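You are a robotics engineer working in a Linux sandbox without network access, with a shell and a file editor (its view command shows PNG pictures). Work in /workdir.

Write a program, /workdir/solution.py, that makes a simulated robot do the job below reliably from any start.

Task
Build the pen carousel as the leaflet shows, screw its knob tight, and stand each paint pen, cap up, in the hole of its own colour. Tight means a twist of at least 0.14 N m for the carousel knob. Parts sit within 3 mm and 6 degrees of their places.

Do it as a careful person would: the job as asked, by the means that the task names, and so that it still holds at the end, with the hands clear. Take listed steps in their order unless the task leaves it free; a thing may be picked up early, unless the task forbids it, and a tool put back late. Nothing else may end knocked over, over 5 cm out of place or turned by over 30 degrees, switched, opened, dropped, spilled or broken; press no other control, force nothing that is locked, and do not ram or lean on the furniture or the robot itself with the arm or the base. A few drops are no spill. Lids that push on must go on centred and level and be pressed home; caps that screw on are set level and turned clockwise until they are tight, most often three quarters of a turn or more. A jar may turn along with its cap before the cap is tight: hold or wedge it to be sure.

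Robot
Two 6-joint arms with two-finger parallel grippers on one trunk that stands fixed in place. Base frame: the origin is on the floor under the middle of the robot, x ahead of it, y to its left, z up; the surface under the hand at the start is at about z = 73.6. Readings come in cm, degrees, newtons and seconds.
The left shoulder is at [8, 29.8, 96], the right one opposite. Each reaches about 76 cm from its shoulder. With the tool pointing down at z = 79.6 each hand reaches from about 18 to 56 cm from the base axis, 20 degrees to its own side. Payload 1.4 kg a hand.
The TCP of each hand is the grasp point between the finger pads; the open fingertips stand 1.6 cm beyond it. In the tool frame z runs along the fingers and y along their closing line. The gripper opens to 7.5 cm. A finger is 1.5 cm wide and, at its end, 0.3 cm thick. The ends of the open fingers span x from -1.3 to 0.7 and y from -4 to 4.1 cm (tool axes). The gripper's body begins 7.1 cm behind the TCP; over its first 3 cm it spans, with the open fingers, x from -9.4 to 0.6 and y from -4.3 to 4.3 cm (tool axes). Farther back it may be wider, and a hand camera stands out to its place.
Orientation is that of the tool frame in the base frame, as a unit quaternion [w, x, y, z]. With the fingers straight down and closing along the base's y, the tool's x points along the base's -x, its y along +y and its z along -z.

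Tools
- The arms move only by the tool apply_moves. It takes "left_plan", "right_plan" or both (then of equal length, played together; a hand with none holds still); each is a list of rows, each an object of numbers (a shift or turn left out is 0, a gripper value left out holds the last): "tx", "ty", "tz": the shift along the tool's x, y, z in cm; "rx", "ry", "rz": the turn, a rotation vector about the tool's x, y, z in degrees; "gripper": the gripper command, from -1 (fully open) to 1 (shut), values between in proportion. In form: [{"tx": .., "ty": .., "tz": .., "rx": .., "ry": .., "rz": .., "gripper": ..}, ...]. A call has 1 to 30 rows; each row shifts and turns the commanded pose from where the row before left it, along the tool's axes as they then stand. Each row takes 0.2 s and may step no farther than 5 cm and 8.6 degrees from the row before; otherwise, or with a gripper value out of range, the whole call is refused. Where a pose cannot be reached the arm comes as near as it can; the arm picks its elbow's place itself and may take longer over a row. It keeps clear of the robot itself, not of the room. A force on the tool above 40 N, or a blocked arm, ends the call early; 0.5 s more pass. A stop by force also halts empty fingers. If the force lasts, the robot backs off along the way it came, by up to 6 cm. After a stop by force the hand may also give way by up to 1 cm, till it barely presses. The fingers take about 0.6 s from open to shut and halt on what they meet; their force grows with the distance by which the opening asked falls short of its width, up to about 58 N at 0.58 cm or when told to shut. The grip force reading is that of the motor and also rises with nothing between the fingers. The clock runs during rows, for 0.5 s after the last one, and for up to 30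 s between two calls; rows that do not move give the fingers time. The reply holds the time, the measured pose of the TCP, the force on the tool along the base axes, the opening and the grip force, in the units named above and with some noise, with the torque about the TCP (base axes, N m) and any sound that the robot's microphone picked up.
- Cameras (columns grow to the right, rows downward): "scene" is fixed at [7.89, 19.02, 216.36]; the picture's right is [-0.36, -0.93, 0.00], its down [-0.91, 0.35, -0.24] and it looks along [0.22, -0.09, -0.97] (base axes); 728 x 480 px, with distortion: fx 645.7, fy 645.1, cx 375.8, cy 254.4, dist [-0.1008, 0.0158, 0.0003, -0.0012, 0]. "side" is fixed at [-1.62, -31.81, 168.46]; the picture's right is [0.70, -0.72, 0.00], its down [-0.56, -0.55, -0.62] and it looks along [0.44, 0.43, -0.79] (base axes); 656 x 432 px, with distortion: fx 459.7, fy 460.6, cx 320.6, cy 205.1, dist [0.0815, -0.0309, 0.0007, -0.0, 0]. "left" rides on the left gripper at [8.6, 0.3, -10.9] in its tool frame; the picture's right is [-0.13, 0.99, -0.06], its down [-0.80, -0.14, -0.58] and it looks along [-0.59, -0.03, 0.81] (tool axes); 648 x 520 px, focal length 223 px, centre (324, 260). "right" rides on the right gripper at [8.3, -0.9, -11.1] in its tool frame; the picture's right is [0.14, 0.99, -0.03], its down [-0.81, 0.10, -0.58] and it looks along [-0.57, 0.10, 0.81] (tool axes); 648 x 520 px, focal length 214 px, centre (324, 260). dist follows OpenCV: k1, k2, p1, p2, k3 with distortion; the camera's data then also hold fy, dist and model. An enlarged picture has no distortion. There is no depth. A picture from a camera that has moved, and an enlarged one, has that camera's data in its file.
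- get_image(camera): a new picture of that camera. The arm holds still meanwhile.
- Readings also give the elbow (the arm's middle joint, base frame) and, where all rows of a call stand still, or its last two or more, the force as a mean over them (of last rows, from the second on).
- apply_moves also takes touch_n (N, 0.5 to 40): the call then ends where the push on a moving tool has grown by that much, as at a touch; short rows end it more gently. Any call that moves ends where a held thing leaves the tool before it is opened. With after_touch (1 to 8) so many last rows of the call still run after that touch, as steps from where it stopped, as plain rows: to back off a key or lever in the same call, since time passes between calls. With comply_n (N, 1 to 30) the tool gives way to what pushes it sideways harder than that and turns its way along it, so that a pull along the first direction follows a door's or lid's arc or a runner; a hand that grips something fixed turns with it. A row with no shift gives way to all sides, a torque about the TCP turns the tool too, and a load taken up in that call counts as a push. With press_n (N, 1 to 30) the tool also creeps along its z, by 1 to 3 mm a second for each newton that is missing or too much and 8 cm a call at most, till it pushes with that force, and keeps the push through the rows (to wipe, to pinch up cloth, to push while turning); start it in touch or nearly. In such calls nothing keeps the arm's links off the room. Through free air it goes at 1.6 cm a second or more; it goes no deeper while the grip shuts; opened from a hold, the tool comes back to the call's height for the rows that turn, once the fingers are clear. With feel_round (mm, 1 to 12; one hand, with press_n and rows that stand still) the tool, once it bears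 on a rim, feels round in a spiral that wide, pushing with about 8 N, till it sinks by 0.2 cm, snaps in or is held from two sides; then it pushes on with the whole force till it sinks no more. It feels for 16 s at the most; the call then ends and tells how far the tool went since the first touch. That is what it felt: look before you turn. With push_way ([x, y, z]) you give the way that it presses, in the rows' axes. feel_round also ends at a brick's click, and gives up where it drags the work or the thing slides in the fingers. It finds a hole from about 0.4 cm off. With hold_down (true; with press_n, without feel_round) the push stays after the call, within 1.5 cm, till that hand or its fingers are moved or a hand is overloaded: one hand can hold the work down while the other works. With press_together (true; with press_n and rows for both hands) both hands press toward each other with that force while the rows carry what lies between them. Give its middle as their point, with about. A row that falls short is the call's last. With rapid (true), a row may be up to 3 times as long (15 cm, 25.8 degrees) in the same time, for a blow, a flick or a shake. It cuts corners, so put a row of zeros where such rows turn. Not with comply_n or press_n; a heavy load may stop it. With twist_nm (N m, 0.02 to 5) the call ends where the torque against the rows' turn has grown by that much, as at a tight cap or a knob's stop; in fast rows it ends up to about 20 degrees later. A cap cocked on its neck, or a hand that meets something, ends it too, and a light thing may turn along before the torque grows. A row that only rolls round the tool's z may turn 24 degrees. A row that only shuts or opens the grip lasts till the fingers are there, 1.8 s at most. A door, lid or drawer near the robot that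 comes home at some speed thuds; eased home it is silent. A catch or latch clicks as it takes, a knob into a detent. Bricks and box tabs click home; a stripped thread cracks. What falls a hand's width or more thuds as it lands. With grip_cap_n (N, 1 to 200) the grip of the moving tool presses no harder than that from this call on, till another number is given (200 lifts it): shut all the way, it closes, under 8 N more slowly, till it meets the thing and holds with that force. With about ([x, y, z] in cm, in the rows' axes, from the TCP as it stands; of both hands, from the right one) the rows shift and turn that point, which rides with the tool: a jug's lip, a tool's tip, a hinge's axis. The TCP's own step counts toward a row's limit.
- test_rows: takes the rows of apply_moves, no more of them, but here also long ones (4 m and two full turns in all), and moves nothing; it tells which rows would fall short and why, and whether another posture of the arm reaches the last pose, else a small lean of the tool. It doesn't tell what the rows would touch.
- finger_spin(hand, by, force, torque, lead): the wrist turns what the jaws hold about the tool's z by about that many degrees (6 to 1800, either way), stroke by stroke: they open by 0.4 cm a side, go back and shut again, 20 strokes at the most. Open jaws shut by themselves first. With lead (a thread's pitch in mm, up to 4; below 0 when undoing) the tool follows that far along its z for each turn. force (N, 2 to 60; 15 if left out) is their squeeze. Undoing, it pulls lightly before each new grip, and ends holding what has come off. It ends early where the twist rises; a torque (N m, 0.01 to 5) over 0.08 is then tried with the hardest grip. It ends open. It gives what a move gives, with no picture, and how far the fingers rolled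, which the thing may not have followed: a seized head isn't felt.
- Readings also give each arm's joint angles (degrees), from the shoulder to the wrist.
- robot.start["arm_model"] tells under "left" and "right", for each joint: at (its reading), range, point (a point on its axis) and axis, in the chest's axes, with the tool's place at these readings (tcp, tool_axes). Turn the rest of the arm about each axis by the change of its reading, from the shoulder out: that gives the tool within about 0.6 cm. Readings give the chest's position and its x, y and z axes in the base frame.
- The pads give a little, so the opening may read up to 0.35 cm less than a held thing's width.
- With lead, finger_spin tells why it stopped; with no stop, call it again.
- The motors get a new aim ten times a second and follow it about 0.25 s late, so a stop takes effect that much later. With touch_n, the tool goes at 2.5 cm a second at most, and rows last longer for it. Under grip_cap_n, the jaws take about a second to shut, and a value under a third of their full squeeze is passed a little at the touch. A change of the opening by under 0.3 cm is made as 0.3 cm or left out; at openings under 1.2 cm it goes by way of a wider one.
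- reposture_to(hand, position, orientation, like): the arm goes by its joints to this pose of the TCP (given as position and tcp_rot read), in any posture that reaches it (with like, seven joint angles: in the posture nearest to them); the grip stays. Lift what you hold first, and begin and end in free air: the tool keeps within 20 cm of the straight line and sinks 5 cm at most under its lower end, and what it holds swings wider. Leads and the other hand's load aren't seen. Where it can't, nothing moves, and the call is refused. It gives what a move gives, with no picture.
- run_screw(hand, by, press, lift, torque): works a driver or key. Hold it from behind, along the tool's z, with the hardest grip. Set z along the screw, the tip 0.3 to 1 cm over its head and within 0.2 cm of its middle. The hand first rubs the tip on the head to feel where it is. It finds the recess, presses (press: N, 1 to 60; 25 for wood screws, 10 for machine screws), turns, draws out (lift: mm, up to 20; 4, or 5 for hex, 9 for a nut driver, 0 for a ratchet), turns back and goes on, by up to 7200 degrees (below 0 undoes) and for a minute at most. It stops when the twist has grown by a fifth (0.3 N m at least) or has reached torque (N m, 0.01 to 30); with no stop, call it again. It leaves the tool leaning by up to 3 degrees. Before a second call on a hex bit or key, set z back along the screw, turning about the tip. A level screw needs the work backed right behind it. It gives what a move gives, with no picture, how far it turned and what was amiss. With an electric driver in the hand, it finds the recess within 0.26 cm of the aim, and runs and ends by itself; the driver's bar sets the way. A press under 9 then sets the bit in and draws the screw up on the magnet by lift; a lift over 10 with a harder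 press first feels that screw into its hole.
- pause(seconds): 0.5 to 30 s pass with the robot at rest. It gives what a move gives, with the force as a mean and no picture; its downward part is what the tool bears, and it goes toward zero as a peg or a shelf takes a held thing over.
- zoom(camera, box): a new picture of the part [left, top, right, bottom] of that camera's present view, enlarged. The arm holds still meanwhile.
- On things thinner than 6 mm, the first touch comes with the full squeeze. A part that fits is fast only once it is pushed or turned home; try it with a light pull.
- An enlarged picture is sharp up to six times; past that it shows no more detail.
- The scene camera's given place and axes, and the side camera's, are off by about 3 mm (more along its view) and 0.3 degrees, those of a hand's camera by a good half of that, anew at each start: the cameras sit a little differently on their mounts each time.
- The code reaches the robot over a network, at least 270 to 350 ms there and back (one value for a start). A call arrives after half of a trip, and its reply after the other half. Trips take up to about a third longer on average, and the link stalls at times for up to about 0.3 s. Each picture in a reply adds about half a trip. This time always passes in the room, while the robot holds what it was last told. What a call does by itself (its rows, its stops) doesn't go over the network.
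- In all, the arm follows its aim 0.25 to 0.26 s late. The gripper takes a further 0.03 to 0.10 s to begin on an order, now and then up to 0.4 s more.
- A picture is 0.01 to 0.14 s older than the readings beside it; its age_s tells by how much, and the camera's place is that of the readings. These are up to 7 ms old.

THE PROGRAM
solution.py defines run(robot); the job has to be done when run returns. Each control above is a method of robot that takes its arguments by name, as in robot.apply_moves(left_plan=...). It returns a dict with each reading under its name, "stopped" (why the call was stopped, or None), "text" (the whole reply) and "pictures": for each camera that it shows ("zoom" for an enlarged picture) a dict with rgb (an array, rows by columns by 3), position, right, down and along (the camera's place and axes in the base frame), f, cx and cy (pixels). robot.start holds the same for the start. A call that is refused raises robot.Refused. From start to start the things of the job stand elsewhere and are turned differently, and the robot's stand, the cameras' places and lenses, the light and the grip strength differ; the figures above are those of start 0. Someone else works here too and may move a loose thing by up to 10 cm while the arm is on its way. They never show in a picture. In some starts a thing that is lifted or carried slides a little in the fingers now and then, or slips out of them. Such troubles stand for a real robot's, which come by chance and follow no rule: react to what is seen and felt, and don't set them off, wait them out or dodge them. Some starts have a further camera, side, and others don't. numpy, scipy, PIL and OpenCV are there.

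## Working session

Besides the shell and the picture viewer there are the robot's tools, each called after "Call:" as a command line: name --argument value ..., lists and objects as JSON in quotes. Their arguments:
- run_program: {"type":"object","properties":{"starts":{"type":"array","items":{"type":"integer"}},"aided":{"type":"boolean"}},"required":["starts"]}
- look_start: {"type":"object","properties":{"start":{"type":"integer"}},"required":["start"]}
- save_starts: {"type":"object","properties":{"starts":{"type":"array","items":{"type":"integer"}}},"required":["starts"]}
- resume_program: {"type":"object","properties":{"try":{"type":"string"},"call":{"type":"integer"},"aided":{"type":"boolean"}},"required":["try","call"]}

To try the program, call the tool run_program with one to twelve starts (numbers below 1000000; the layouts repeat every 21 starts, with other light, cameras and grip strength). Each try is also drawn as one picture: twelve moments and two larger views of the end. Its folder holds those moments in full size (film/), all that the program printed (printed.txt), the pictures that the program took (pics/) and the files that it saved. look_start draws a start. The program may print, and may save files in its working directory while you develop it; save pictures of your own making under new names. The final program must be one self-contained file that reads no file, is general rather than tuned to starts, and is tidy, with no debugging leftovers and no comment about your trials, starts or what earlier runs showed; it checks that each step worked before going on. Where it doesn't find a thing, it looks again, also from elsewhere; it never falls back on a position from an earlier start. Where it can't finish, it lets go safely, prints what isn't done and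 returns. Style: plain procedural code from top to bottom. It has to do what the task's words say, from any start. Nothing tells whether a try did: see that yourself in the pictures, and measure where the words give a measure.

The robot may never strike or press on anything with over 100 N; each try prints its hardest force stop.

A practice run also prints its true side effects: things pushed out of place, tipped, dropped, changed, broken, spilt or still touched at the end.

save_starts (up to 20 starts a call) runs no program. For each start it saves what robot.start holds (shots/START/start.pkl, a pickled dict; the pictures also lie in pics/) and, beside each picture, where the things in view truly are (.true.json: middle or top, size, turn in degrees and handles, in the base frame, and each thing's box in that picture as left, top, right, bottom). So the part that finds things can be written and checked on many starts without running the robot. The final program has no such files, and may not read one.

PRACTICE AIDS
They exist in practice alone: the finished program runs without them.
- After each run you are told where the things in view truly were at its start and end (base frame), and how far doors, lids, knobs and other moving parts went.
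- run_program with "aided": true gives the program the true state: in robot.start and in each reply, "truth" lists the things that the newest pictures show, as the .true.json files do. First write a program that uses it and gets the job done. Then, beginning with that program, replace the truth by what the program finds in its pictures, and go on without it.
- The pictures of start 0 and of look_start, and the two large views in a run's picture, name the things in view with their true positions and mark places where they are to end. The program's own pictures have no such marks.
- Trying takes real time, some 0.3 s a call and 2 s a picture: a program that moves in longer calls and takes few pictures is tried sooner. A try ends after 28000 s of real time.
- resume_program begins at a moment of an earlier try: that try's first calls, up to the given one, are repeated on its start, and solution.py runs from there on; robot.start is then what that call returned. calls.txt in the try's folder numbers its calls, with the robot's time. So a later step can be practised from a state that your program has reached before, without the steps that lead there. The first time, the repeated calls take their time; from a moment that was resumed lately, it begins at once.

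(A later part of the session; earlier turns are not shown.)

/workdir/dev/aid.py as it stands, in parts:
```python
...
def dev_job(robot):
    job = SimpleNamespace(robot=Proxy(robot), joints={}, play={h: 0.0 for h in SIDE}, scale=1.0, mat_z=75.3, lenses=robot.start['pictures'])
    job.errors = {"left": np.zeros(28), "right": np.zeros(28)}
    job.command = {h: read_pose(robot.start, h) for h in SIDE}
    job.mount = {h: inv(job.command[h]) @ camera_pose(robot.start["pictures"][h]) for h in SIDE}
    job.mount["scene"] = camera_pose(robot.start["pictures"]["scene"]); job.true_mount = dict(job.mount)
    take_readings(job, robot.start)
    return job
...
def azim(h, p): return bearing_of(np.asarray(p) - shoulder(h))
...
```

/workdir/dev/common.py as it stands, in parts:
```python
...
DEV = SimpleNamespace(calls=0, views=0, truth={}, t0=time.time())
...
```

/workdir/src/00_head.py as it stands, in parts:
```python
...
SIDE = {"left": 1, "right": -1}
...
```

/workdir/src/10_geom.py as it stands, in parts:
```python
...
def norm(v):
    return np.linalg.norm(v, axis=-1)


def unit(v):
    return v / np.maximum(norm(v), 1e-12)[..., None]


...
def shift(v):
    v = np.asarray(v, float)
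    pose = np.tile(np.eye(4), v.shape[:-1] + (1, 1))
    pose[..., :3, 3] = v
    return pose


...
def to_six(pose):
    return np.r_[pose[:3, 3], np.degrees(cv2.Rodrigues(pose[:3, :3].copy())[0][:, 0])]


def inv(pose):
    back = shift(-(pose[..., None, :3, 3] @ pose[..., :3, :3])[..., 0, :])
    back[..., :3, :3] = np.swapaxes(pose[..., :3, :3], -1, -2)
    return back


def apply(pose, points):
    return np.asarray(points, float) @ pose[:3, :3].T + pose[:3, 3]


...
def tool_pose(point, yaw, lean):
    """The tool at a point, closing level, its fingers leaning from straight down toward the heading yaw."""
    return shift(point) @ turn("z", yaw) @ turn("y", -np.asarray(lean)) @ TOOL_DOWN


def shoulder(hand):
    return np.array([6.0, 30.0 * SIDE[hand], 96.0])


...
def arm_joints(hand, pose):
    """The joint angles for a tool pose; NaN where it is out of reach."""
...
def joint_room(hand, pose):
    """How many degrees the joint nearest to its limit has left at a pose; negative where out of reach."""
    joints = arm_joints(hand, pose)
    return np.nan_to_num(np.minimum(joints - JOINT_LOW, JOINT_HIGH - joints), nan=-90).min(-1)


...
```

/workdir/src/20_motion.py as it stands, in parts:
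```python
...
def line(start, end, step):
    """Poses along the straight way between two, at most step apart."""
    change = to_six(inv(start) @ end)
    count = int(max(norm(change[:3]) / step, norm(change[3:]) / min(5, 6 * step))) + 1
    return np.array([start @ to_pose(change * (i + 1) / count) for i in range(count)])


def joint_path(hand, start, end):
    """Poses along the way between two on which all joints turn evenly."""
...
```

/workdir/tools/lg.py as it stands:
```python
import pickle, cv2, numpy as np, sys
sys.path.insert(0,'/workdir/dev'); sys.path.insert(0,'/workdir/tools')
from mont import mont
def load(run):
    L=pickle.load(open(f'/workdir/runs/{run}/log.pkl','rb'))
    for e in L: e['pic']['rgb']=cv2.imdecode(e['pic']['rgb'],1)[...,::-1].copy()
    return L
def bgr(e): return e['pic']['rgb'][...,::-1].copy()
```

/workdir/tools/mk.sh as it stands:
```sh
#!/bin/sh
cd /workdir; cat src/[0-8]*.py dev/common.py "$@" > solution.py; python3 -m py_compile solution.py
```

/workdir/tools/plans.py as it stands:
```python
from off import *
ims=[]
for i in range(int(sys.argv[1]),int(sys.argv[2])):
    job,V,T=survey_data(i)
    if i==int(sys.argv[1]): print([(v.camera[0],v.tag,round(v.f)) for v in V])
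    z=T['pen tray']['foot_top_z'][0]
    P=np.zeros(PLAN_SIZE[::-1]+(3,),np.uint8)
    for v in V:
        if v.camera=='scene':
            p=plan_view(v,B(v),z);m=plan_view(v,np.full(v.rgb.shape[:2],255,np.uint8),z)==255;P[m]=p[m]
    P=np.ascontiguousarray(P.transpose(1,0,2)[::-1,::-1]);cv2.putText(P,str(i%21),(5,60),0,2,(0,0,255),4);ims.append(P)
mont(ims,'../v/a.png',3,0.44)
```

View /workdir/v/a.png

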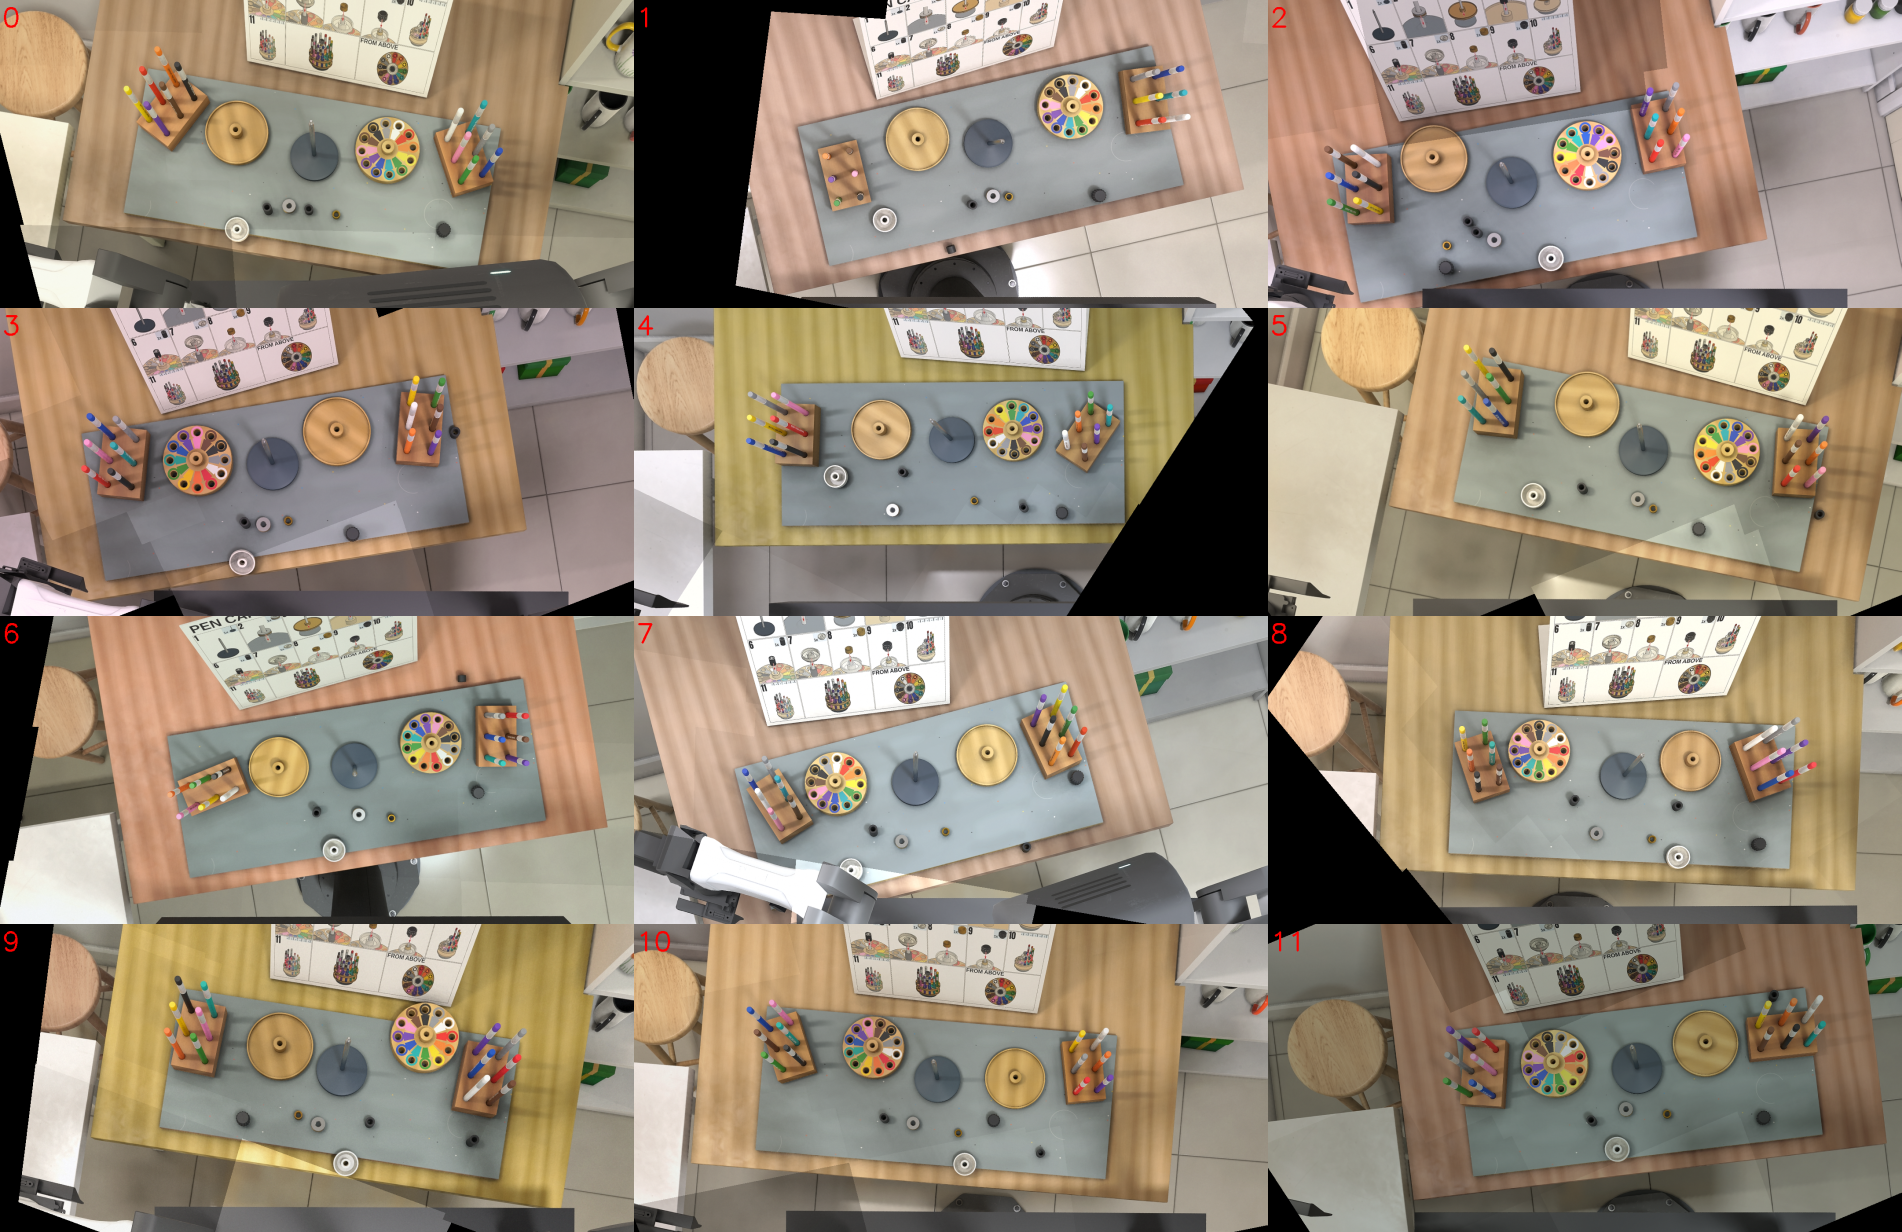

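```bash
cd /workdir/tools; python3 plans.py 33 41; cat ../dev/e5.py | head -5; grep -n "def park" -A4 ../runs/S21/solution.py; sed -n '/^def run/,$p' ../runs/S21/solution.py
```

```text
[('s', 'tile', 1421), ('s', 'tile', 1435), ('s', 'tile', 1450), ('s', 'tile', 1464), ('s', 'tile', 1455), ('s', 'tile', 1424), ('s', 'tile', 1415), ('s', 'wheel', 2261), ('s', 'tray', 2272), ('s', 'base', 2274), ('s', 'rack', 2247), ('s', 'rack', 2225), ('s', 'leaflet', 1475), ('l', 'cal', 212), ('l', 'cal', 212), ('l', 'cal', 212), ('l', 'cal', 212), ('l', 'base', 530), ('l', 'cal', 212), ('l', 'cal', 212), ('l', 'long', 848), ('l', 'dish', 848), ('l', 'cal', 212), ('l', 'cal', 212), ('l', 'cal', 212), ('l', 'base', 530), ('l', 'cal', 212), ('l', 'cal', 212), ('l', 'cal', 212), ('r', 'cal', 219), ('r', 'cal', 219), ('r', 'cal', 219), ('r', 'cal', 219), ('r', 'base', 548), ('r', 'cal', 219), ('r', 'cal', 219), ('r', 'long', 878), ('r', 'dish', 878), ('r', 'cal', 219), ('r', 'cal', 219), ('r', 'cal', 219), ('r', 'base', 547), ('r', 'cal', 219), ('r', 'cal', 219), ('r', 'cal', 219)]
def run(robot):
    job = dev_job(robot); dev_calibrate(job)
    C = {n: np.array(t['centre']) for n, t in job.T.items()}
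    C['base'] = job.mid - 3*job.v + [0,0,1]; C['top'] = C['base'] + [0,0,12]
    C['knob'] = np.array([28.8,-18,75.7])
76:def park(h):
77-    az=75*SIDE[h]; return np.array([6,30*SIDE[h],101.])+rot('z',az)@[23,0,0], tool(az,10)
78-VIEWS=[(-20,30,98,10,0),(-8,32,102,35,30),(-3,24,97,40,-25),(-16,18,101,20,-40),(-4,14,98,25,10),(-22,10,97,5,25),
79-       (-12,6,103,45,-10),(-3,2,97,35,35),(-15,-2,97,20,0),(-6,0,100,45,-30),(-20,16,96,35,45),(-12,26,97,15,-15)]
80-def run(robot):
def run(robot):
    g=Rig(robot)
    g.go(left=park('left'),right=park('right'))
    c=g.pic('scene',tag='full')
    T={t['name']:np.array(t['centre']) for t in g.log[-1]['truth']}
    H,W=c['rgb'].shape[:2]
    G=np.array([[x,y,75] for x in range(20,73,4) for y in range(-52,77,4)]);U=project(c,G)
    for i in range(3):
        for j in range(3):
            b=[max(0,i*W/3-4),max(0,j*H/3-3),min(W,(i+1)*W/3+4),min(H,(j+1)*H/3+3)]
            if ((U>b[:2])&(U<b[2:])).all(1).any(): g.pic('scene',b,'tile')
    mid=(T['pen tray']+T['colour wheel'])/2
    u=T['pen tray']-T['colour wheel'];u[2]=0;u*=np.sign(u[1])/np.linalg.norm(u);v=np.array([u[1],-u[0],0])
    pens=np.array([T[n] for n in T if 'paint' in n]);l=(pens-mid)@u>0
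    for tag,P in (('wheel',T['colour wheel']),('tray',T['pen tray']),('base',mid-3*v+[0,0,3]),('rack',pens[l].mean(0)),('rack',pens[~l].mean(0))): g.zoom_at('scene',P,4.5,tag)
    g.zoom_at('scene',mid+v*24+[0,0,12],3,'leaflet')
    for h in SIDE:
        for k,(dv,du,z,lean,yaw) in enumerate(VIEWS):
            p=mid+(dv-2)*v+du*SIDE[h]*u;p[2]=z
            while True:
                R=tool(azim(h,p)+yaw*SIDE[h],lean);a=ik(h,p,R)
                if a is not None and a[3]<-5 and a[2]>-55: break
                p=p-rot('z',azim(h,p))@[1,0,0]
            g.go(**{h:(p,R)},still=2);g.pic(h,tag='cal')
            if k in (3,8): g.zoom_at(h,mid-3*v+[0,0,7],2.5,'base')
            if k==5: g.zoom_at(h,T['long spacer'],4,'long');g.zoom_at(h,T['nib dish'],4,'dish')
        g.go(**{h:park(h)})
    g.save()
```

View /workdir/v/a.png

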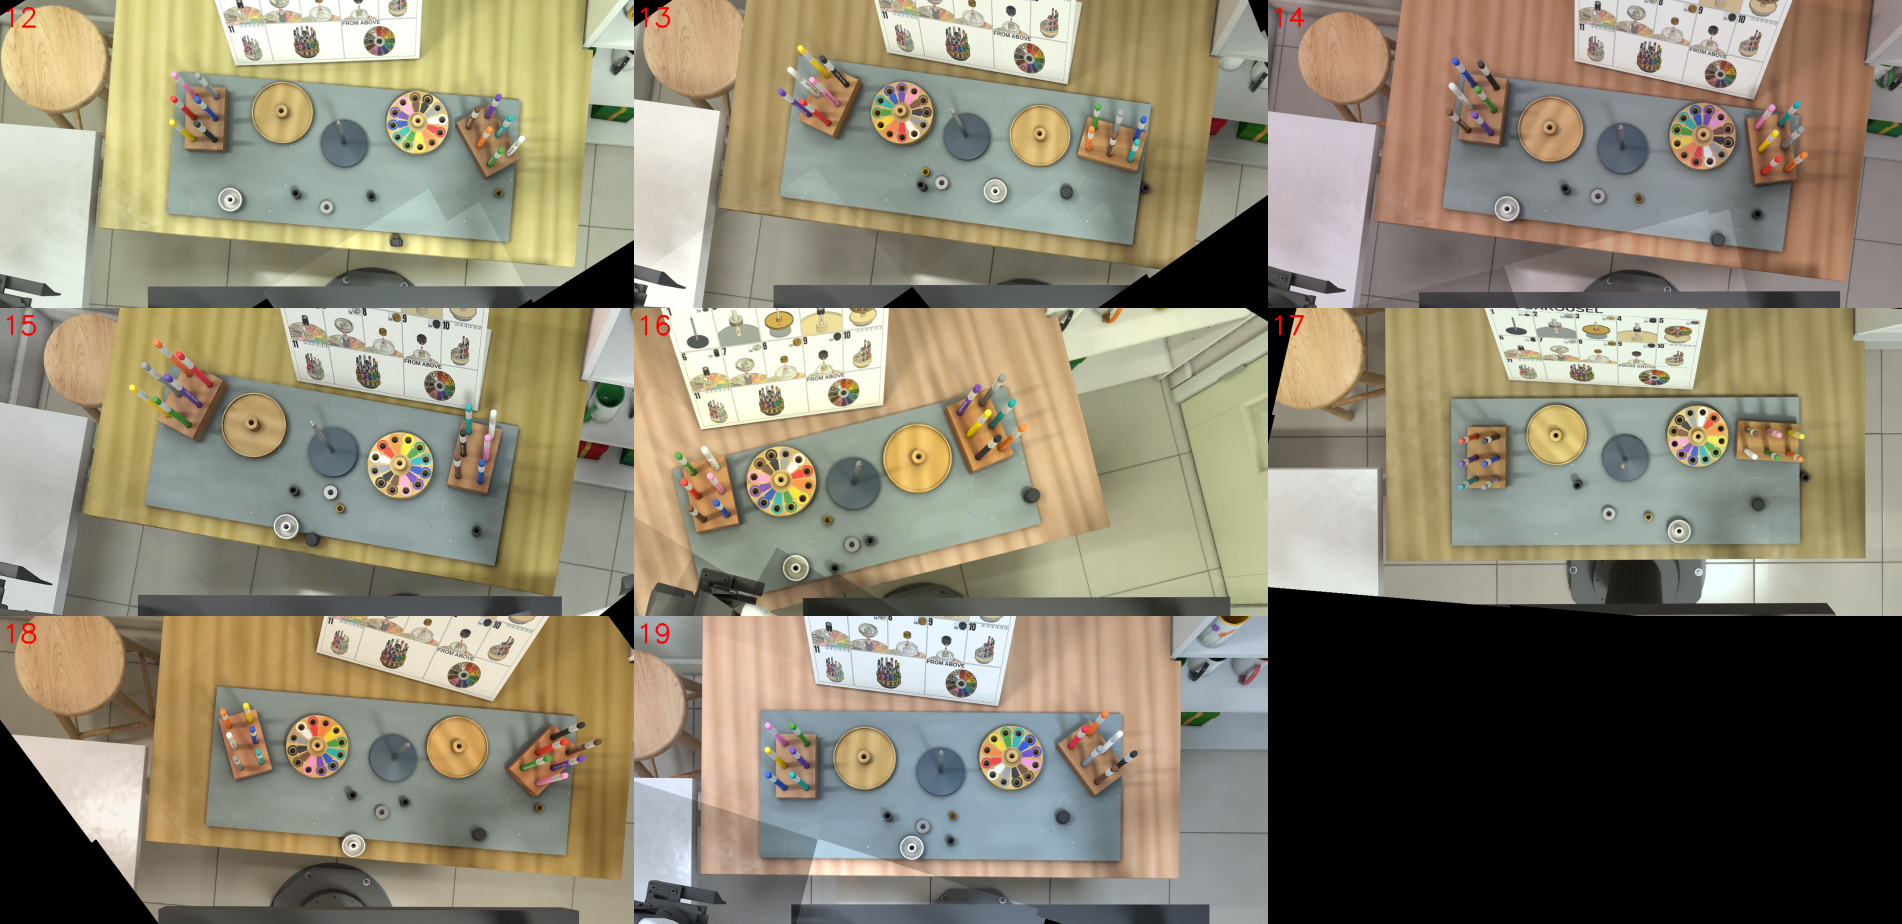

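```bash
cd /workdir; cat > dev/e9.py <<'E'
def run(robot):
    job = dev_job(robot); rng = np.random.default_rng(int(robot.start['left_position'][0]*100)); out = []
    for k in range(6000):
        if len(out) >= 350 or time.time() - DEV.t0 > 500: break
        h = 'left' if k % 3 else 'right'
        p = np.array([rng.uniform(10, 26), SIDE[h]*rng.uniform(-15, 55), rng.uniform(75, 108)])
        P = tool_pose(p, azim(h, p + [10,0,0]) + rng.uniform(-100, 100), rng.uniform(-20, 70))
        way = unit(np.array([1, rng.uniform(-.3,.3), rng.choice([0, 0, 1.5])]))
        path = [shift(way*d) @ P for d in np.arange(24, -1, -1.2)]
        ok = joint_room(h, np.array(path)) > 1
        if not ok[:8].all(): continue
        path = path[:np.argmin(ok)] if not ok.all() else path
        pre = joint_path(h, job.command[h], path[0]); pre = list(pre[np.linspace(0, len(pre)-1, 7).astype(int)])[:-1]
        full = pre + path; rows = []; c = job.command[h]
        for q in full: rows.append(dict(zip(("tx", "ty", "tz", "rx", "ry", "rz"), to_six(inv(c) @ q).tolist()))); c = q
        try: r = robot.test_rows(**{h+'_plan': rows})
        except robot.Refused as e: r = {'text': 'refused '+str(e)}
        out.append((h, np.array(full), {k: v for k, v in r.items() if k != 'pictures'}))
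    pickle.dump(out, open('body.pkl', 'wb'))
E
tools/mk.sh dev/aid.py dev/e9.py
```

```text
(no output)
```

Call:
run_program --starts '[0,1,5]' --aided true

```text
start 0: the program ran to its end; ended at 133 s after 350 calls; force stops 0; side effects: none; picture: runs/015_start0/film.png
truly, at the start (base frame, cm): thrust bearing middle [35.2, 16.2, 75.3], turned 35.0 degrees; pen tray middle [51.9, 28.0, 75.8], turned 15.0 degrees; short spacer middle [34.3, 11.7, 75.5], turned 39.0 degrees; colour wheel middle [47.7, -6.0, 76.1], turned -146.0 degrees; long spacer middle [34.3, 20.9, 76.0], turned 82.0 degrees; nib dish middle [29.8, 27.8, 75.5], turned 86.0 degrees; brass collar middle [33.3, 5.5, 75.3], turned 163.0 degrees; red paint pen middle [57.8, 44.0, 81.9], turned 124.0 degrees; orange paint pen middle [61.7, 41.0, 81.9], turned -54.0 degrees; yellow paint pen middle [53.9, 47.1, 81.9], turned -20.0 degrees; green paint pen middle [40.0, -22.2, 81.9], turned 115.0 degrees; teal paint pen middle [50.9, -23.9, 81.9], turned -70.0 degrees; blue paint pen middle [41.5, -26.9, 81.9], turned 111.0 degrees; purple paint pen middle [50.8, 43.2, 81.9], turned 168.0 degrees; pink paint pen middle [44.7, -20.7, 81.9], turned -1.0 degrees; brown paint pen middle [54.7, 40.1, 81.9], turned -113.0 degrees
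truly, at the end (base frame, cm): thrust bearing middle [35.2, 16.2, 75.3], turned 35.0 degrees; pen tray middle [51.9, 28.0, 75.8], turned 15.0 degrees; short spacer middle [34.3, 11.7, 75.5], turned 39.0 degrees; colour wheel middle [47.7, -6.0, 76.1], turned -146.0 degrees; long spacer middle [34.3, 20.9, 76.0], turned 82.0 degrees; nib dish middle [29.8, 27.8, 75.5], turned 86.0 degrees; brass collar middle [33.3, 5.5, 75.3], turned 163.0 degrees; red paint pen middle [57.8, 44.0, 81.9], turned 124.0 degrees; orange paint pen middle [61.7, 41.0, 81.9], turned -54.0 degrees; yellow paint pen middle [53.9, 47.1, 81.9], turned -20.0 degrees; green paint pen middle [40.0, -22.2, 81.9], turned 115.0 degrees; teal paint pen middle [50.9, -23.9, 81.9], turned -70.0 degrees; blue paint pen middle [41.5, -26.9, 81.9], turned 111.0 degrees; purple paint pen middle [50.8, 43.2, 81.9], turned 168.0 degrees; pink paint pen middle [44.7, -20.7, 81.9], turned -1.0 degrees; brown paint pen middle [54.7, 40.1, 81.9], turned -113.0 degrees

start 1: the program ran to its end; ended at 141 s after 350 calls; force stops 0; side effects: none; picture: runs/015_start1/film.png
truly, at the start (base frame, cm): thrust bearing middle [38.0, 0.6, 74.8], turned 76.0 degrees; pen tray middle [50.8, 17.6, 75.4], turned 29.0 degrees; short spacer middle [25.9, 9.9, 74.1], turned 108.0 degrees; colour wheel middle [58.1, -16.7, 75.7], turned -154.0 degrees; long spacer middle [36.1, 5.5, 75.6], turned -128.0 degrees; nib dish middle [32.7, 25.0, 75.1], turned 15.0 degrees; brass collar middle [37.9, -3.0, 74.8], turned 102.0 degrees; red paint pen middle [54.3, -31.3, 81.4], turned -102.0 degrees; orange paint pen middle [46.9, 37.6, 81.4], turned 159.0 degrees; yellow paint pen middle [59.3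, -30.7, 81.4], turned 29.0 degrees; green paint pen middle [37.3, 35.3, 81.4], turned 120.0 degrees; teal paint pen middle [59.9, -35.6, 81.4], turned -92.0 degrees; blue paint pen middle [64.8, -35.0, 81.4], turned 45.0 degrees; purple paint pen middle [42.1, 36.5, 81.4], turned -61.0 degrees; pink paint pen middle [43.3, 31.6, 81.4], turned -178.0 degrees; brown paint pen middle [48.1, 32.8, 81.4], turned 83.0 degrees
truly, at the end (base frame, cm): thrust bearing middle [38.0, 0.6, 74.8], turned 76.0 degrees; pen tray middle [50.8, 17.6, 75.4], turned 29.0 degrees; short spacer middle [25.9, 9.9, 74.1], turned 108.0 degrees; colour wheel middle [58.1, -16.7, 75.7], turned -154.0 degrees; long spacer middle [36.1, 5.5, 75.6], turned -128.0 degrees; nib dish middle [32.7, 25.0, 75.1], turned 15.0 degrees; brass collar middle [37.9, -3.0, 74.8], turned 102.0 degrees; red paint pen middle [54.3, -31.3, 81.4], turned -102.0 degrees; orange paint pen middle [46.9, 37.6, 81.4], turned 159.0 degrees; yellow paint pen middle [59.3, -30.7, 81.4], turned 29.0 degrees; green paint pen middle [37.3, 35.3, 81.4], turned 120.0 degrees; teal paint pen middle [59.9, -35.6, 81.4], turned -92.0 degrees; blue paint pen middle [64.8, -35.0, 81.4], turned 45.0 degrees; purple paint pen middle [42.1, 36.5, 81.4], turned -61.0 degrees; pink paint pen middle [43.3, 31.6, 81.4], turned -178.0 degrees; brown paint pen middle [48.1, 32.8, 81.4], turned 83.0 degrees

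start 5: the program ran to its end; ended at 130 s after 350 calls; force stops 0; side effects: none; picture: runs/015_start5/film.png
truly, at the start (base frame, cm): thrust bearing middle [39.1, -1.8, 75.5], turned 123.0 degrees; pen tray middle [60.5, 9.6, 76.1], turned -93.0 degrees; short spacer middle [36.0, -43.0, 74.6], turned -31.0 degrees; colour wheel middle [49.7, -21.8, 76.4], turned 37.0 degrees; long spacer middle [41.3, 10.5, 76.3], turned -119.0 degrees; nib dish middle [39.8, 21.5, 75.8], turned 13.0 degrees; brass collar middle [37.0, -5.3, 75.5], turned 155.0 degrees; red paint pen middle [42.3, -34.3, 82.3], turned 57.0 degrees; orange paint pen middle [47.0, -39.6, 82.3], turned 10.0 degrees; yellow paint pen middle [65.9, 31.3, 82.3], turned -118.0 degrees; green paint pen middle [60.3, 26.8, 82.3], turned 115.0 degrees; teal paint pen middle [55.9, 32.4, 82.3], turned 126.0 degrees; blue paint pen middle [55.3, 27.4, 82.3], turned -77.0 degrees; purple paint pen middle [52.0, -39.9, 82.3], turned 37.0 degrees; pink paint pen middle [42.0, -39.3, 82.3], turned -37.0 degrees; brown paint pen middle [47.3, -34.6, 82.3], turned 121.0 degrees
truly, at the end (base frame, cm): thrust bearing middle [39.1, -1.8, 75.5], turned 123.0 degrees; pen tray middle [60.5, 9.6, 76.1], turned -93.0 degrees; short spacer middle [36.0, -43.0, 74.6], turned -31.0 degrees; colour wheel middle [49.7, -21.8, 76.4], turned 37.0 degrees; long spacer middle [41.3, 10.5, 76.3], turned -119.0 degrees; nib dish middle [39.8, 21.5, 75.8], turned 13.0 degrees; brass collar middle [37.0, -5.3, 75.5], turned 155.0 degrees; red paint pen middle [42.3, -34.3, 82.3], turned 57.0 degrees; orange paint pen middle [47.0, -39.6, 82.3], turned 10.0 degrees; yellow paint pen middle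 [65.9, 31.3, 82.3], turned -118.0 degrees; green paint pen middle [60.3, 26.8, 82.3], turned 115.0 degrees; teal paint pen middle [55.9, 32.4, 82.3], turned 126.0 degrees; blue paint pen middle [55.3, 27.4, 82.3], turned -77.0 degrees; purple paint pen middle [52.0, -39.9, 82.3], turned 37.0 degrees; pink paint pen middle [42.0, -39.3, 82.3], turned -37.0 degrees; brown paint pen middle [47.3, -34.6, 82.3], turned 121.0 degrees
```

```bash
cd /workdir/tools; cat > body.py <<'E'
from off import *
import re,collections
D=[]
for s in (0,1,5): D+=pickle.load(open(f'../runs/015_start{s}/body.pkl','rb'))
for h,P,r in D[:14]: print(h,len(P),r['text'][:500])
print(collections.Counter(re.sub(r'[-\d\.\, ]+',' ',r['text'])[:260] for h,P,r in D).most_common(12))
E
python3 body.py
```

```text
right 23 right hand would fall short: row 20, 21, 22, 23 (row 20: the arm would meet the robot's body; short by 0.6 cm and 0.0 degrees; no clear posture reaches the last pose from here)
left 23 left hand would fall short: row 23 (row 23: the arm would meet the robot's body; short by 1.3 cm and 0.0 degrees; no clear posture reaches the last pose from here)
left 27 left hand would fall short: row 27 (row 27: the arm would meet the robot's body; short by 0.6 cm and 0.0 degrees; no clear posture reaches the last pose from here; it does with the tool turned by [-6.0, -2.0, -14.0] degrees about the base axes)
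right 27 right hand would fall short: row 27 (row 27: the arm would meet the robot's body; short by 0.4 cm and 0.0 degrees; no clear posture reaches the last pose from here; it does with the tool turned by [-7.0, 13.0, -4.0] degrees about the base axes)
left 27 left hand would fall short: row 23, 24, 25, 26, 27 (row 23: the arm would meet the robot's body; short by 0.9 cm and 0.0 degrees; no clear posture reaches the last pose from here)
left 27 left hand would fall short: row 25, 26, 27 (row 25: the arm would meet the robot's body; short by 0.9 cm and 0.0 degrees; no clear posture reaches the last pose from here)
left 27 left hand would fall short: row 23, 24, 25, 26, 27 (row 23: the arm would meet the robot's body; short by 1.5 cm and 0.0 degrees; no clear posture reaches the last pose from here)
right 27 right hand would fall short: row 18, 19, 20, 21, 22, 23, 24, 25, 26, 27 (row 18: the arm would meet the robot's body; short by 0.6 cm and 0.0 degrees; no clear posture reaches the last pose from here; it does with the tool turned by [8.0, -5.0, 11.0] degrees about the base axes)
left 27 left hand would fall short: row 24, 25, 26, 27 (row 24: the arm would meet the robot's body; short by 1.0 cm and 0.0 degrees; no clear posture reaches the last pose from here)
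right 15 every row is in reach
left 27 every row is in reach
left 21 every row is in reach
right 27 right hand would fall short: row 26, 27 (row 26: the arm would meet the robot's body; short by 1.2 cm and 0.0 degrees; no clear posture reaches the last pose from here; it does with the tool turned by [2.0, 15.0, 0.0] degrees about the base axes)
left 27 every row is in reach
[('every row is in reach', 599), ("left hand would fall short: row (row : the arm would meet the robot's body; short by cm and degrees; no clear posture reaches the last pose from here)", 164), ("left hand would fall short: row (row : the arm would meet the robot's body; short by cm and degrees; no clear posture reaches the last pose from here; it does with the tool turned by [ ] degrees about the base axes)", 144), ("right hand would fall short: row (row : the arm would meet the robot's body; short by cm and degrees; no clear posture reaches the last pose from here)", 74), ("right hand would fall short: row (row : the arm would meet the robot's body; short by cm and degrees; no clear posture reaches the last pose from here; it does with the tool turned by [ ] degrees about the base axes)", 54), ('right hand would fall short: row (row : the arm would meet the other arm; short by cm and degrees; another posture of the arm reaches the last pose)', 4), ('right hand would fall short: row (row : the arm would meet the other arm; short by cm and degrees; no clear posture reaches the last pose from here; it does with the tool turned by [ ] degrees about the base axes)', 3), ("left hand would fall short: row (row : the arm would meet the robot's body; short by cm and degrees; another posture of the arm reaches the last pose)", 3), ('right hand would fall short: row (row : the arm would meet the other arm; short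 by cm and degrees; no clear posture reaches the last pose from here)', 3), ("right hand would fall short: row (row : the arm would meet the robot's body; short by cm and degrees; another posture of the arm reaches the last pose)", 2)]
```

```bash
cd /workdir/tools; cat > body.py <<'E'
from off import *
import re,collections
from scipy.optimize import least_squares
D=[]
for s in (0,1,5): D+=pickle.load(open(f'../runs/015_start{s}/body.pkl','rb'))
Bd=[];Fr=[];H=[]
for h,P,r in D:
    m=re.search(r"\(row (\d+): the arm would meet the robot's body; short by ([\d.]+) cm",r['text'])
    if m and int(m[1])>7:
        k=int(m[1])-1;w=unit(P[k-1,:3,3]-P[k,:3,3]);Bd.append(shift(w*float(m[2]))@P[k]);Fr.append(P[max(k-2,6)]);H.append(h)
    elif 'every' in r['text']: Fr.append(P[-1])
Bd=np.array(Bd);Fr=np.array(Fr);print(len(Bd),len(Fr))
pts={'cam':(8.6,0,-12.4),'tip':(0,0,1.5),'bodyf':(-9,0,-8),'wrist':(-4.4,0,-17),'j5':(-13,0,-17)}
im=np.full((900,1800,3),255,np.uint8)
W=np.array([(Bd@np.r_[p,1])[:,:3] for p in pts.values()]);k=W[:,:,0].argmin(0)
cols=[(0,0,255),(0,160,0),(255,0,0),(0,0,0),(200,0,200)]
for i in range(len(Bd)):
    p=W[k[i],i];cv2.circle(im,(int(p[0]*18),int((125-p[2])*15)),3,cols[k[i]],-1);cv2.circle(im,(int(600+p[0]*18),int(abs(p[1])*14)),3,cols[k[i]],-1);cv2.circle(im,(int(1200+abs(p[1])*9),int((125-p[2])*15)),3,cols[k[i]],-1)
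for x in range(0,31,5):
    for o in (0,600): cv2.putText(im,str(x),(o+x*18,890),0,.5,(0,0,0));cv2.line(im,(o+x*18,0),(o+x*18,880),(220,220,220))
for z in range(70,125,5): cv2.putText(im,str(z),(0,(125-z)*15),0,.5,(0,0,0));cv2.putText(im,str(z-70),(600,(z-70)*14),0,.5,(0,0,0));cv2.putText(im,str(z-70),(1200+(z-70)*9,890),0,.5,(0,0,0))
cv2.imwrite('../v/a.png',im);pickle.dump((Bd,Fr,H),open('body.pkl','wb'))
E
python3 body.py
```

```text
441 1040
```

View /workdir/v/a.png

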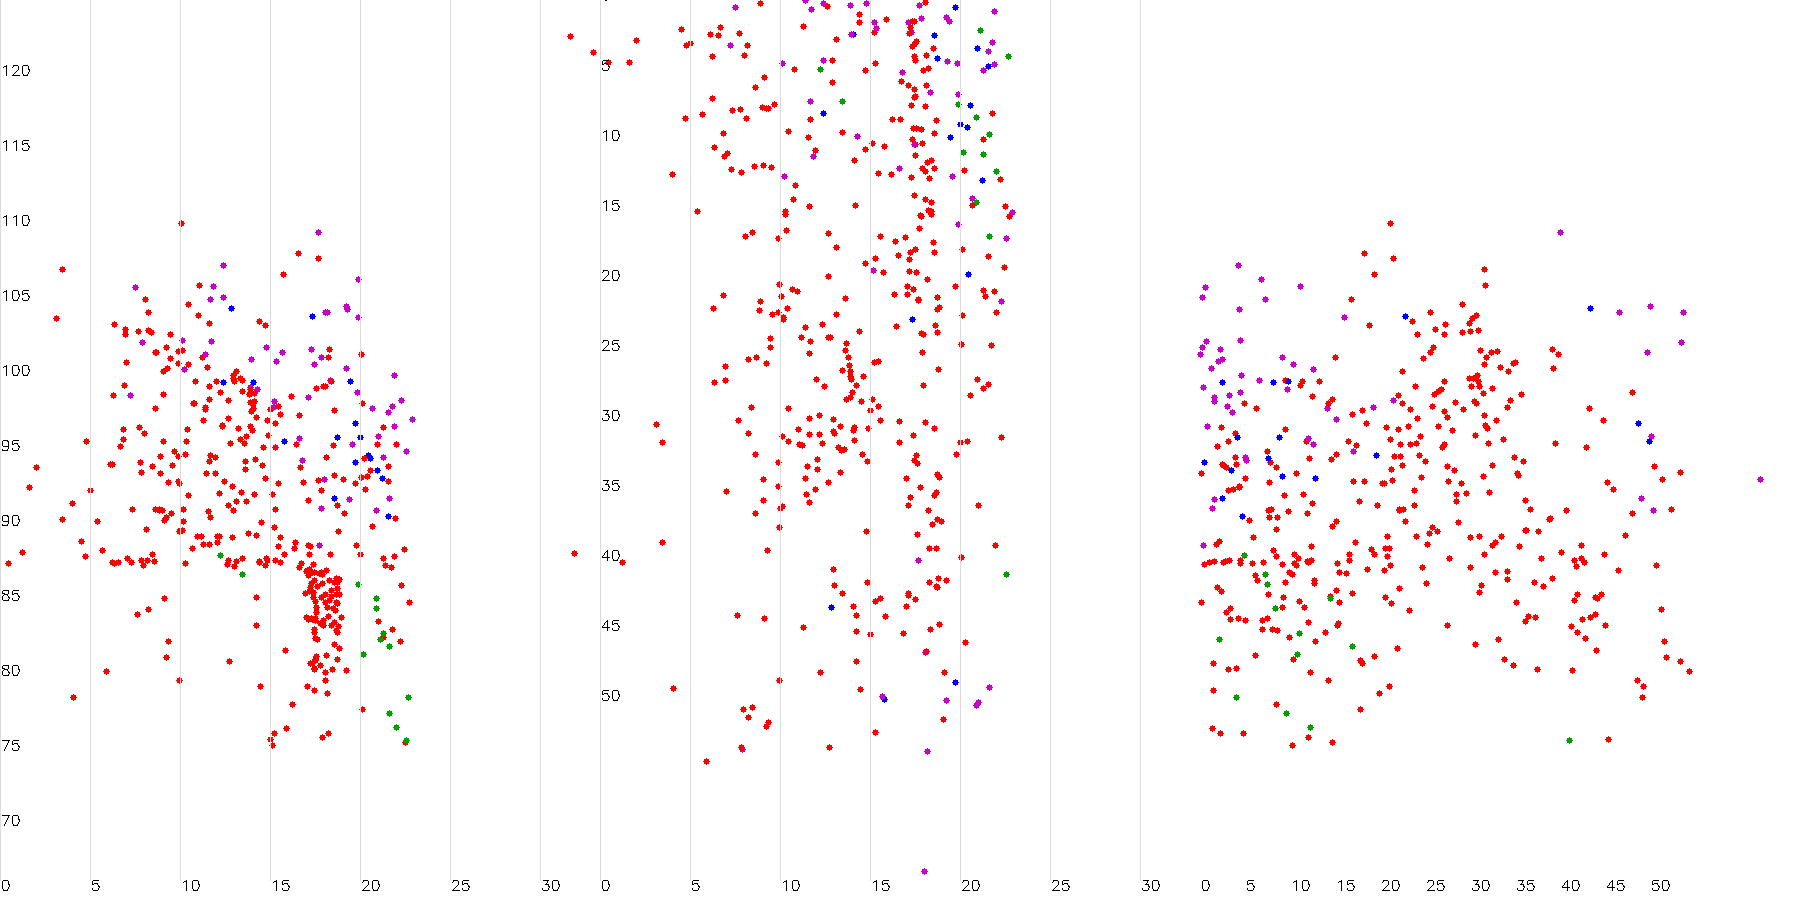

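```bash
cd /workdir/tools; cat > body2.py <<'E'
from off import *
import re
D=[]
for s in (0,1,5): D+=pickle.load(open(f'../runs/015_start{s}/body.pkl','rb'))
n=0
for h,P,r in D:
    m=re.search(r"\(row (\d+): the arm would meet the robot's body; short by ([\d.]+) cm",r['text'])
    if m and int(m[1])>7:
        k=int(m[1])-1;w=unit(P[k-1,:3,3]-P[k,:3,3]);b=shift(w*float(m[2]))@P[k]
        c=apply(b,(8.6,0,-12.4))
        if c[0]<19.3 and c[2]<88.5: continue
        if norm((c-shoulder(h))[:2])<10: continue
        n+=1
        if n%4==0: print(h[0],'cam',c.round(),'tcp',b[:3,3].round(),'wrist',apply(b,(-4.4,0,-16.6)).round(),arm_joints(h,b).round(),w.round(1))
print(n)
E
python3 body2.py
```

```text
l cam [21. 10. 82.] tcp [23. -5. 84.] wrist [22.  7. 96.] [ -56.   14.   59. -130.  -24.  -15.] [0.6 0.1 0.8]
l cam [27. 21. 98.] tcp [24. 15. 84.] wrist [20.  9. 99.] [-57.   8.  43. -46.  10. -64.] [1.  0.3 0. ]
l cam [17. 36. 89.] tcp [20. 42. 75.] wrist [23. 48. 91.] [ 46.  24.  49. -66.  -3.  18.] [ 1.  -0.1  0. ]
l cam [13. -6. 89.] tcp [21. -0. 78.] wrist [23.  1. 94.] [-59.  30.  27. -56.   5.  93.] [ 1.  -0.2  0. ]
l cam [22. 26. 97.] tcp [21. 15. 87.] wrist [ 21.  15. 104.] [-46. -11.  50. -48. -11. -48.] [ 0.5 -0.1  0.8]
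l cam [ 13.   9. 100.] tcp [19. 12. 86.] wrist [ 26.  15. 101.] [-37.   4.  42. -41.  -9.  62.] [ 1. -0.  0.]
l cam [  8.  17. 105.] tcp [15. 22. 93.] wrist [ 18.  24. 110.] [-24. -31.  48. -18.   2.  60.] [1.  0.2 0. ]
l cam [25.  4. 87.] tcp [ 22. -10.  81.] wrist [23. -5. 98.] [-64.  29.  20. -76. -20. -34.] [0.5 0.2 0.8]
r cam [ 9. -0. 93.] tcp [20.  6. 85.] wrist [ 18.   5. 102.] [ 70.  24.  16. -55. -13. -40.] [1.  0.3 0. ]
l cam [20. 46. 92.] tcp [22. 34. 84.] wrist [ 21.  35. 101.] [  19.  -14.   60.  -41.  -20. -104.] [0.6 0.1 0.8]
l cam [24. 21. 89.] tcp [22.  7. 82.] wrist [23. 12. 99.] [-48.   3.  52. -74. -24. -49.] [ 1.  -0.2  0. ]
r cam [ 11. -21.  89.] tcp [ 25. -24.  86.] wrist [ 17. -22. 101.] [ 34. -36.  73. -69. -31. -39.] [1. 0. 0.]
r cam [ 30. -18.  91.] tcp [ 28. -15.  76.] wrist [23. -7. 91.] [ 54.  29.  41. -64. -16.  70.] [1.  0.1 0. ]
l cam [26. 22. 97.] tcp [23. 16. 83.] wrist [21.  9. 99.] [-55.   8.  43. -47.   7. -59.] [ 1.  -0.1  0. ]
r cam [ 2. -4. 93.] tcp [16. -4. 95.] wrist [  3.  -4. 106.] [  97.    4.   31.  -22.  -66. -104.] [ 1.  -0.2  0. ]
l cam [15. 43. 95.] tcp [21. 36. 83.] wrist [ 23.  33. 100.] [  9. -11.  61. -50.  -1. -62.] [ 1.  -0.1  0. ]
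l cam [27. 26. 91.] tcp [25. 19. 78.] wrist [24. 13. 95.] [-43.  14.  50. -63.   3. -63.] [1.  0.1 0. ]
l cam [ 19.  25. 102.] tcp [19. 32. 89.] wrist [ 19.  38. 105.] [ 33. -23.  56. -30.  -5.  61.] [1.  0.2 0. ]
r cam [ 9. -8. 93.] tcp [ 20. -13.  84.] wrist [ 19. -13. 101.] [ 53.  -4.  52. -50. -18. -80.] [ 1.  -0.1  0. ]
l cam [22. 39. 90.] tcp [23. 29. 79.] wrist [23. 27. 96.] [-11.  -3.  66. -64.  -6. -73.] [ 1.  -0.1  0. ]
l cam [17. 37. 90.] tcp [11. 48. 82.] wrist [12. 46. 99.] [ 71. -14.  66. -67.  15.  44.] [0.6 0.1 0.8]
l cam [27. 23. 91.] tcp [25. 14. 79.] wrist [24. 11. 96.] [-46.  12.  47. -63.  -6. -58.] [1. 0. 0.]
l cam [ 5. -2. 89.] tcp [18. -8. 86.] wrist [ 10.  -4. 101.] [-83.  18.  28. -72.  39.  51.] [ 1.  -0.1  0. ]
r cam [  8. -53.  94.] tcp [ 17. -49.  83.] wrist [ 19. -48. 100.] [-55.  -0.  51. -53.   9.  81.] [1.  0.2 0. ]
l cam [22. 34. 90.] tcp [17. 47. 84.] wrist [ 19.  42. 100.] [ 43. -16.  63. -60.  30.  65.] [ 0.5 -0.2  0.8]
l cam [12. 11. 93.] tcp [17. 11. 79.] wrist [26. 10. 94.] [-45.  23.  39. -51. -10.  43.] [1.  0.1 0. ]
l cam [ 6.  4. 94.] tcp [18.  3. 84.] wrist [ 18.   3. 101.] [-66.  11.  35. -52.  13.  62.] [ 0.6 -0.1  0.8]
l cam [ 5. -3. 92.] tcp [18. -7. 86.] wrist [ 14.  -6. 103.] [-78.  22.  18. -55.  27.  57.] [ 1.  -0.1  0. ]
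l cam [10. -7. 95.] tcp [18. -9. 83.] wrist [ 22. -10.  99.] [-68.  42.  -8. -35.   1.  56.] [1.  0.1 0. ]
l cam [12. 15. 98.] tcp [19. 26. 91.] wrist [ 17.  23. 108.] [-32. -32.  53. -22.  26.  88.] [1.  0.1 0. ]
l cam [ 7. -2. 95.] tcp [18. -4. 85.] wrist [ 18.  -4. 103.] [-71.  23.  15. -46.  13.  59.] [1.  0.1 0. ]
l cam [21. 21. 87.] tcp [22.  7. 83.] wrist [22. 14. 99.] [-45.  -4.  61. -89. -26. -34.] [ 0.6 -0.1  0.8]
l cam [27. 22. 87.] tcp [21.  9. 82.] wrist [24. 16. 98.] [-38.   3.  54. -67. -39. -73.] [0.5 0.2 0.8]
l cam [31. 12. 90.] tcp [25.  3. 80.] wrist [25.  2. 97.] [-56.  25.  28. -57. -11. -69.] [ 1. -0.  0.]
l cam [27.  9. 99.] tcp [21.  4. 86.] wrist [ 17.   1. 102.] [-70.  15.  27. -40.   3. -70.] [1.  0.2 0. ]
l cam [23. 12. 99.] tcp [21.  5. 86.] wrist [ 20.  -1. 102.] [-66.  22.  18. -35.   4. -37.] [1.  0.2 0. ]
l cam [26.  8. 99.] tcp [22.  5. 85.] wrist [ 15.   1. 100.] [-74.  17.  30. -43.  13. -76.] [1.  0.2 0. ]
l cam [  7. -10.  96.] tcp [18. -6. 87.] wrist [ 18.  -6. 104.] [-72.  28.   5. -33.  16.  88.] [1.  0.1 0. ]
l cam [ 9.  6. 98.] tcp [18.  3. 87.] wrist [ 21.   3. 104.] [-62.  12.  27. -44.   5.  45.] [ 1.  -0.2  0. ]
l cam [31. 36. 93.] tcp [23. 43. 82.] wrist [22. 44. 99.] [ 42.  -1.  53. -50.  11.  96.] [1.  0.1 0. ]
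l cam [18. 13. 99.] tcp [15.  4. 87.] wrist [ 14.   1. 104.] [-74.  10.  27. -40.  -1. -32.] [ 0.6 -0.1  0.8]
l cam [13.  4. 93.] tcp [19.  7. 79.] wrist [25. 10. 94.] [-46.  21.  40. -58.  -9.  69.] [ 1. -0.  0.]
l cam [10. 15. 95.] tcp [20.  8. 85.] wrist [ 19.   8. 102.] [-58.  -1.  45. -60.   6.  21.] [ 1. -0.  0.]
l cam [22. 25. 87.] tcp [23. 35. 76.] wrist [23. 37. 93.] [ 22.   7.  66. -77.   6.  61.] [ 1.  -0.2  0. ]
l cam [-2.  3. 94.] tcp [13. -2. 92.] wrist [  4.   1. 106.] [-95.   4.  30. -47.  46.  72.] [ 1.  -0.1  0. ]
r cam [26. -6. 77.] tcp [22.  8. 78.] wrist [26. -3. 90.] [  54.   34.   44. -125.   44.   33.] [ 1.  -0.2  0. ]
l cam [25. 18. 85.] tcp [21.  3. 83.] wrist [23. 13. 98.] [-45.   3.  57. -92. -40. -46.] [ 0.6 -0.   0.8]
l cam [29. 10. 84.] tcp [23. -3. 79.] wrist [26.  3. 95.] [-54.  25.  34. -78. -32. -57.] [ 1.  -0.3  0. ]
l cam [20. 32. 89.] tcp [23. 22. 78.] wrist [23. 21. 95.] [-27.   3.  63. -73.  -7. -45.] [ 1.  -0.2  0. ]
l cam [20. 25. 93.] tcp [21. 12. 84.] wrist [ 21.  14. 102.] [-47.  -7.  53. -62. -12. -36.] [1.  0.1 0. ]
l cam [25. 33. 84.] tcp [22. 18. 83.] wrist [24. 28. 97.] [ -6.  -2.  62. -55. -51. -97.] [1.  0.2 0. ]
l cam [21.  6. 91.] tcp [13. -7. 88.] wrist [ 17.  -0. 103.] [-70.  10.  33. -73. -31. -42.] [0.6 0.1 0.8]
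209
```

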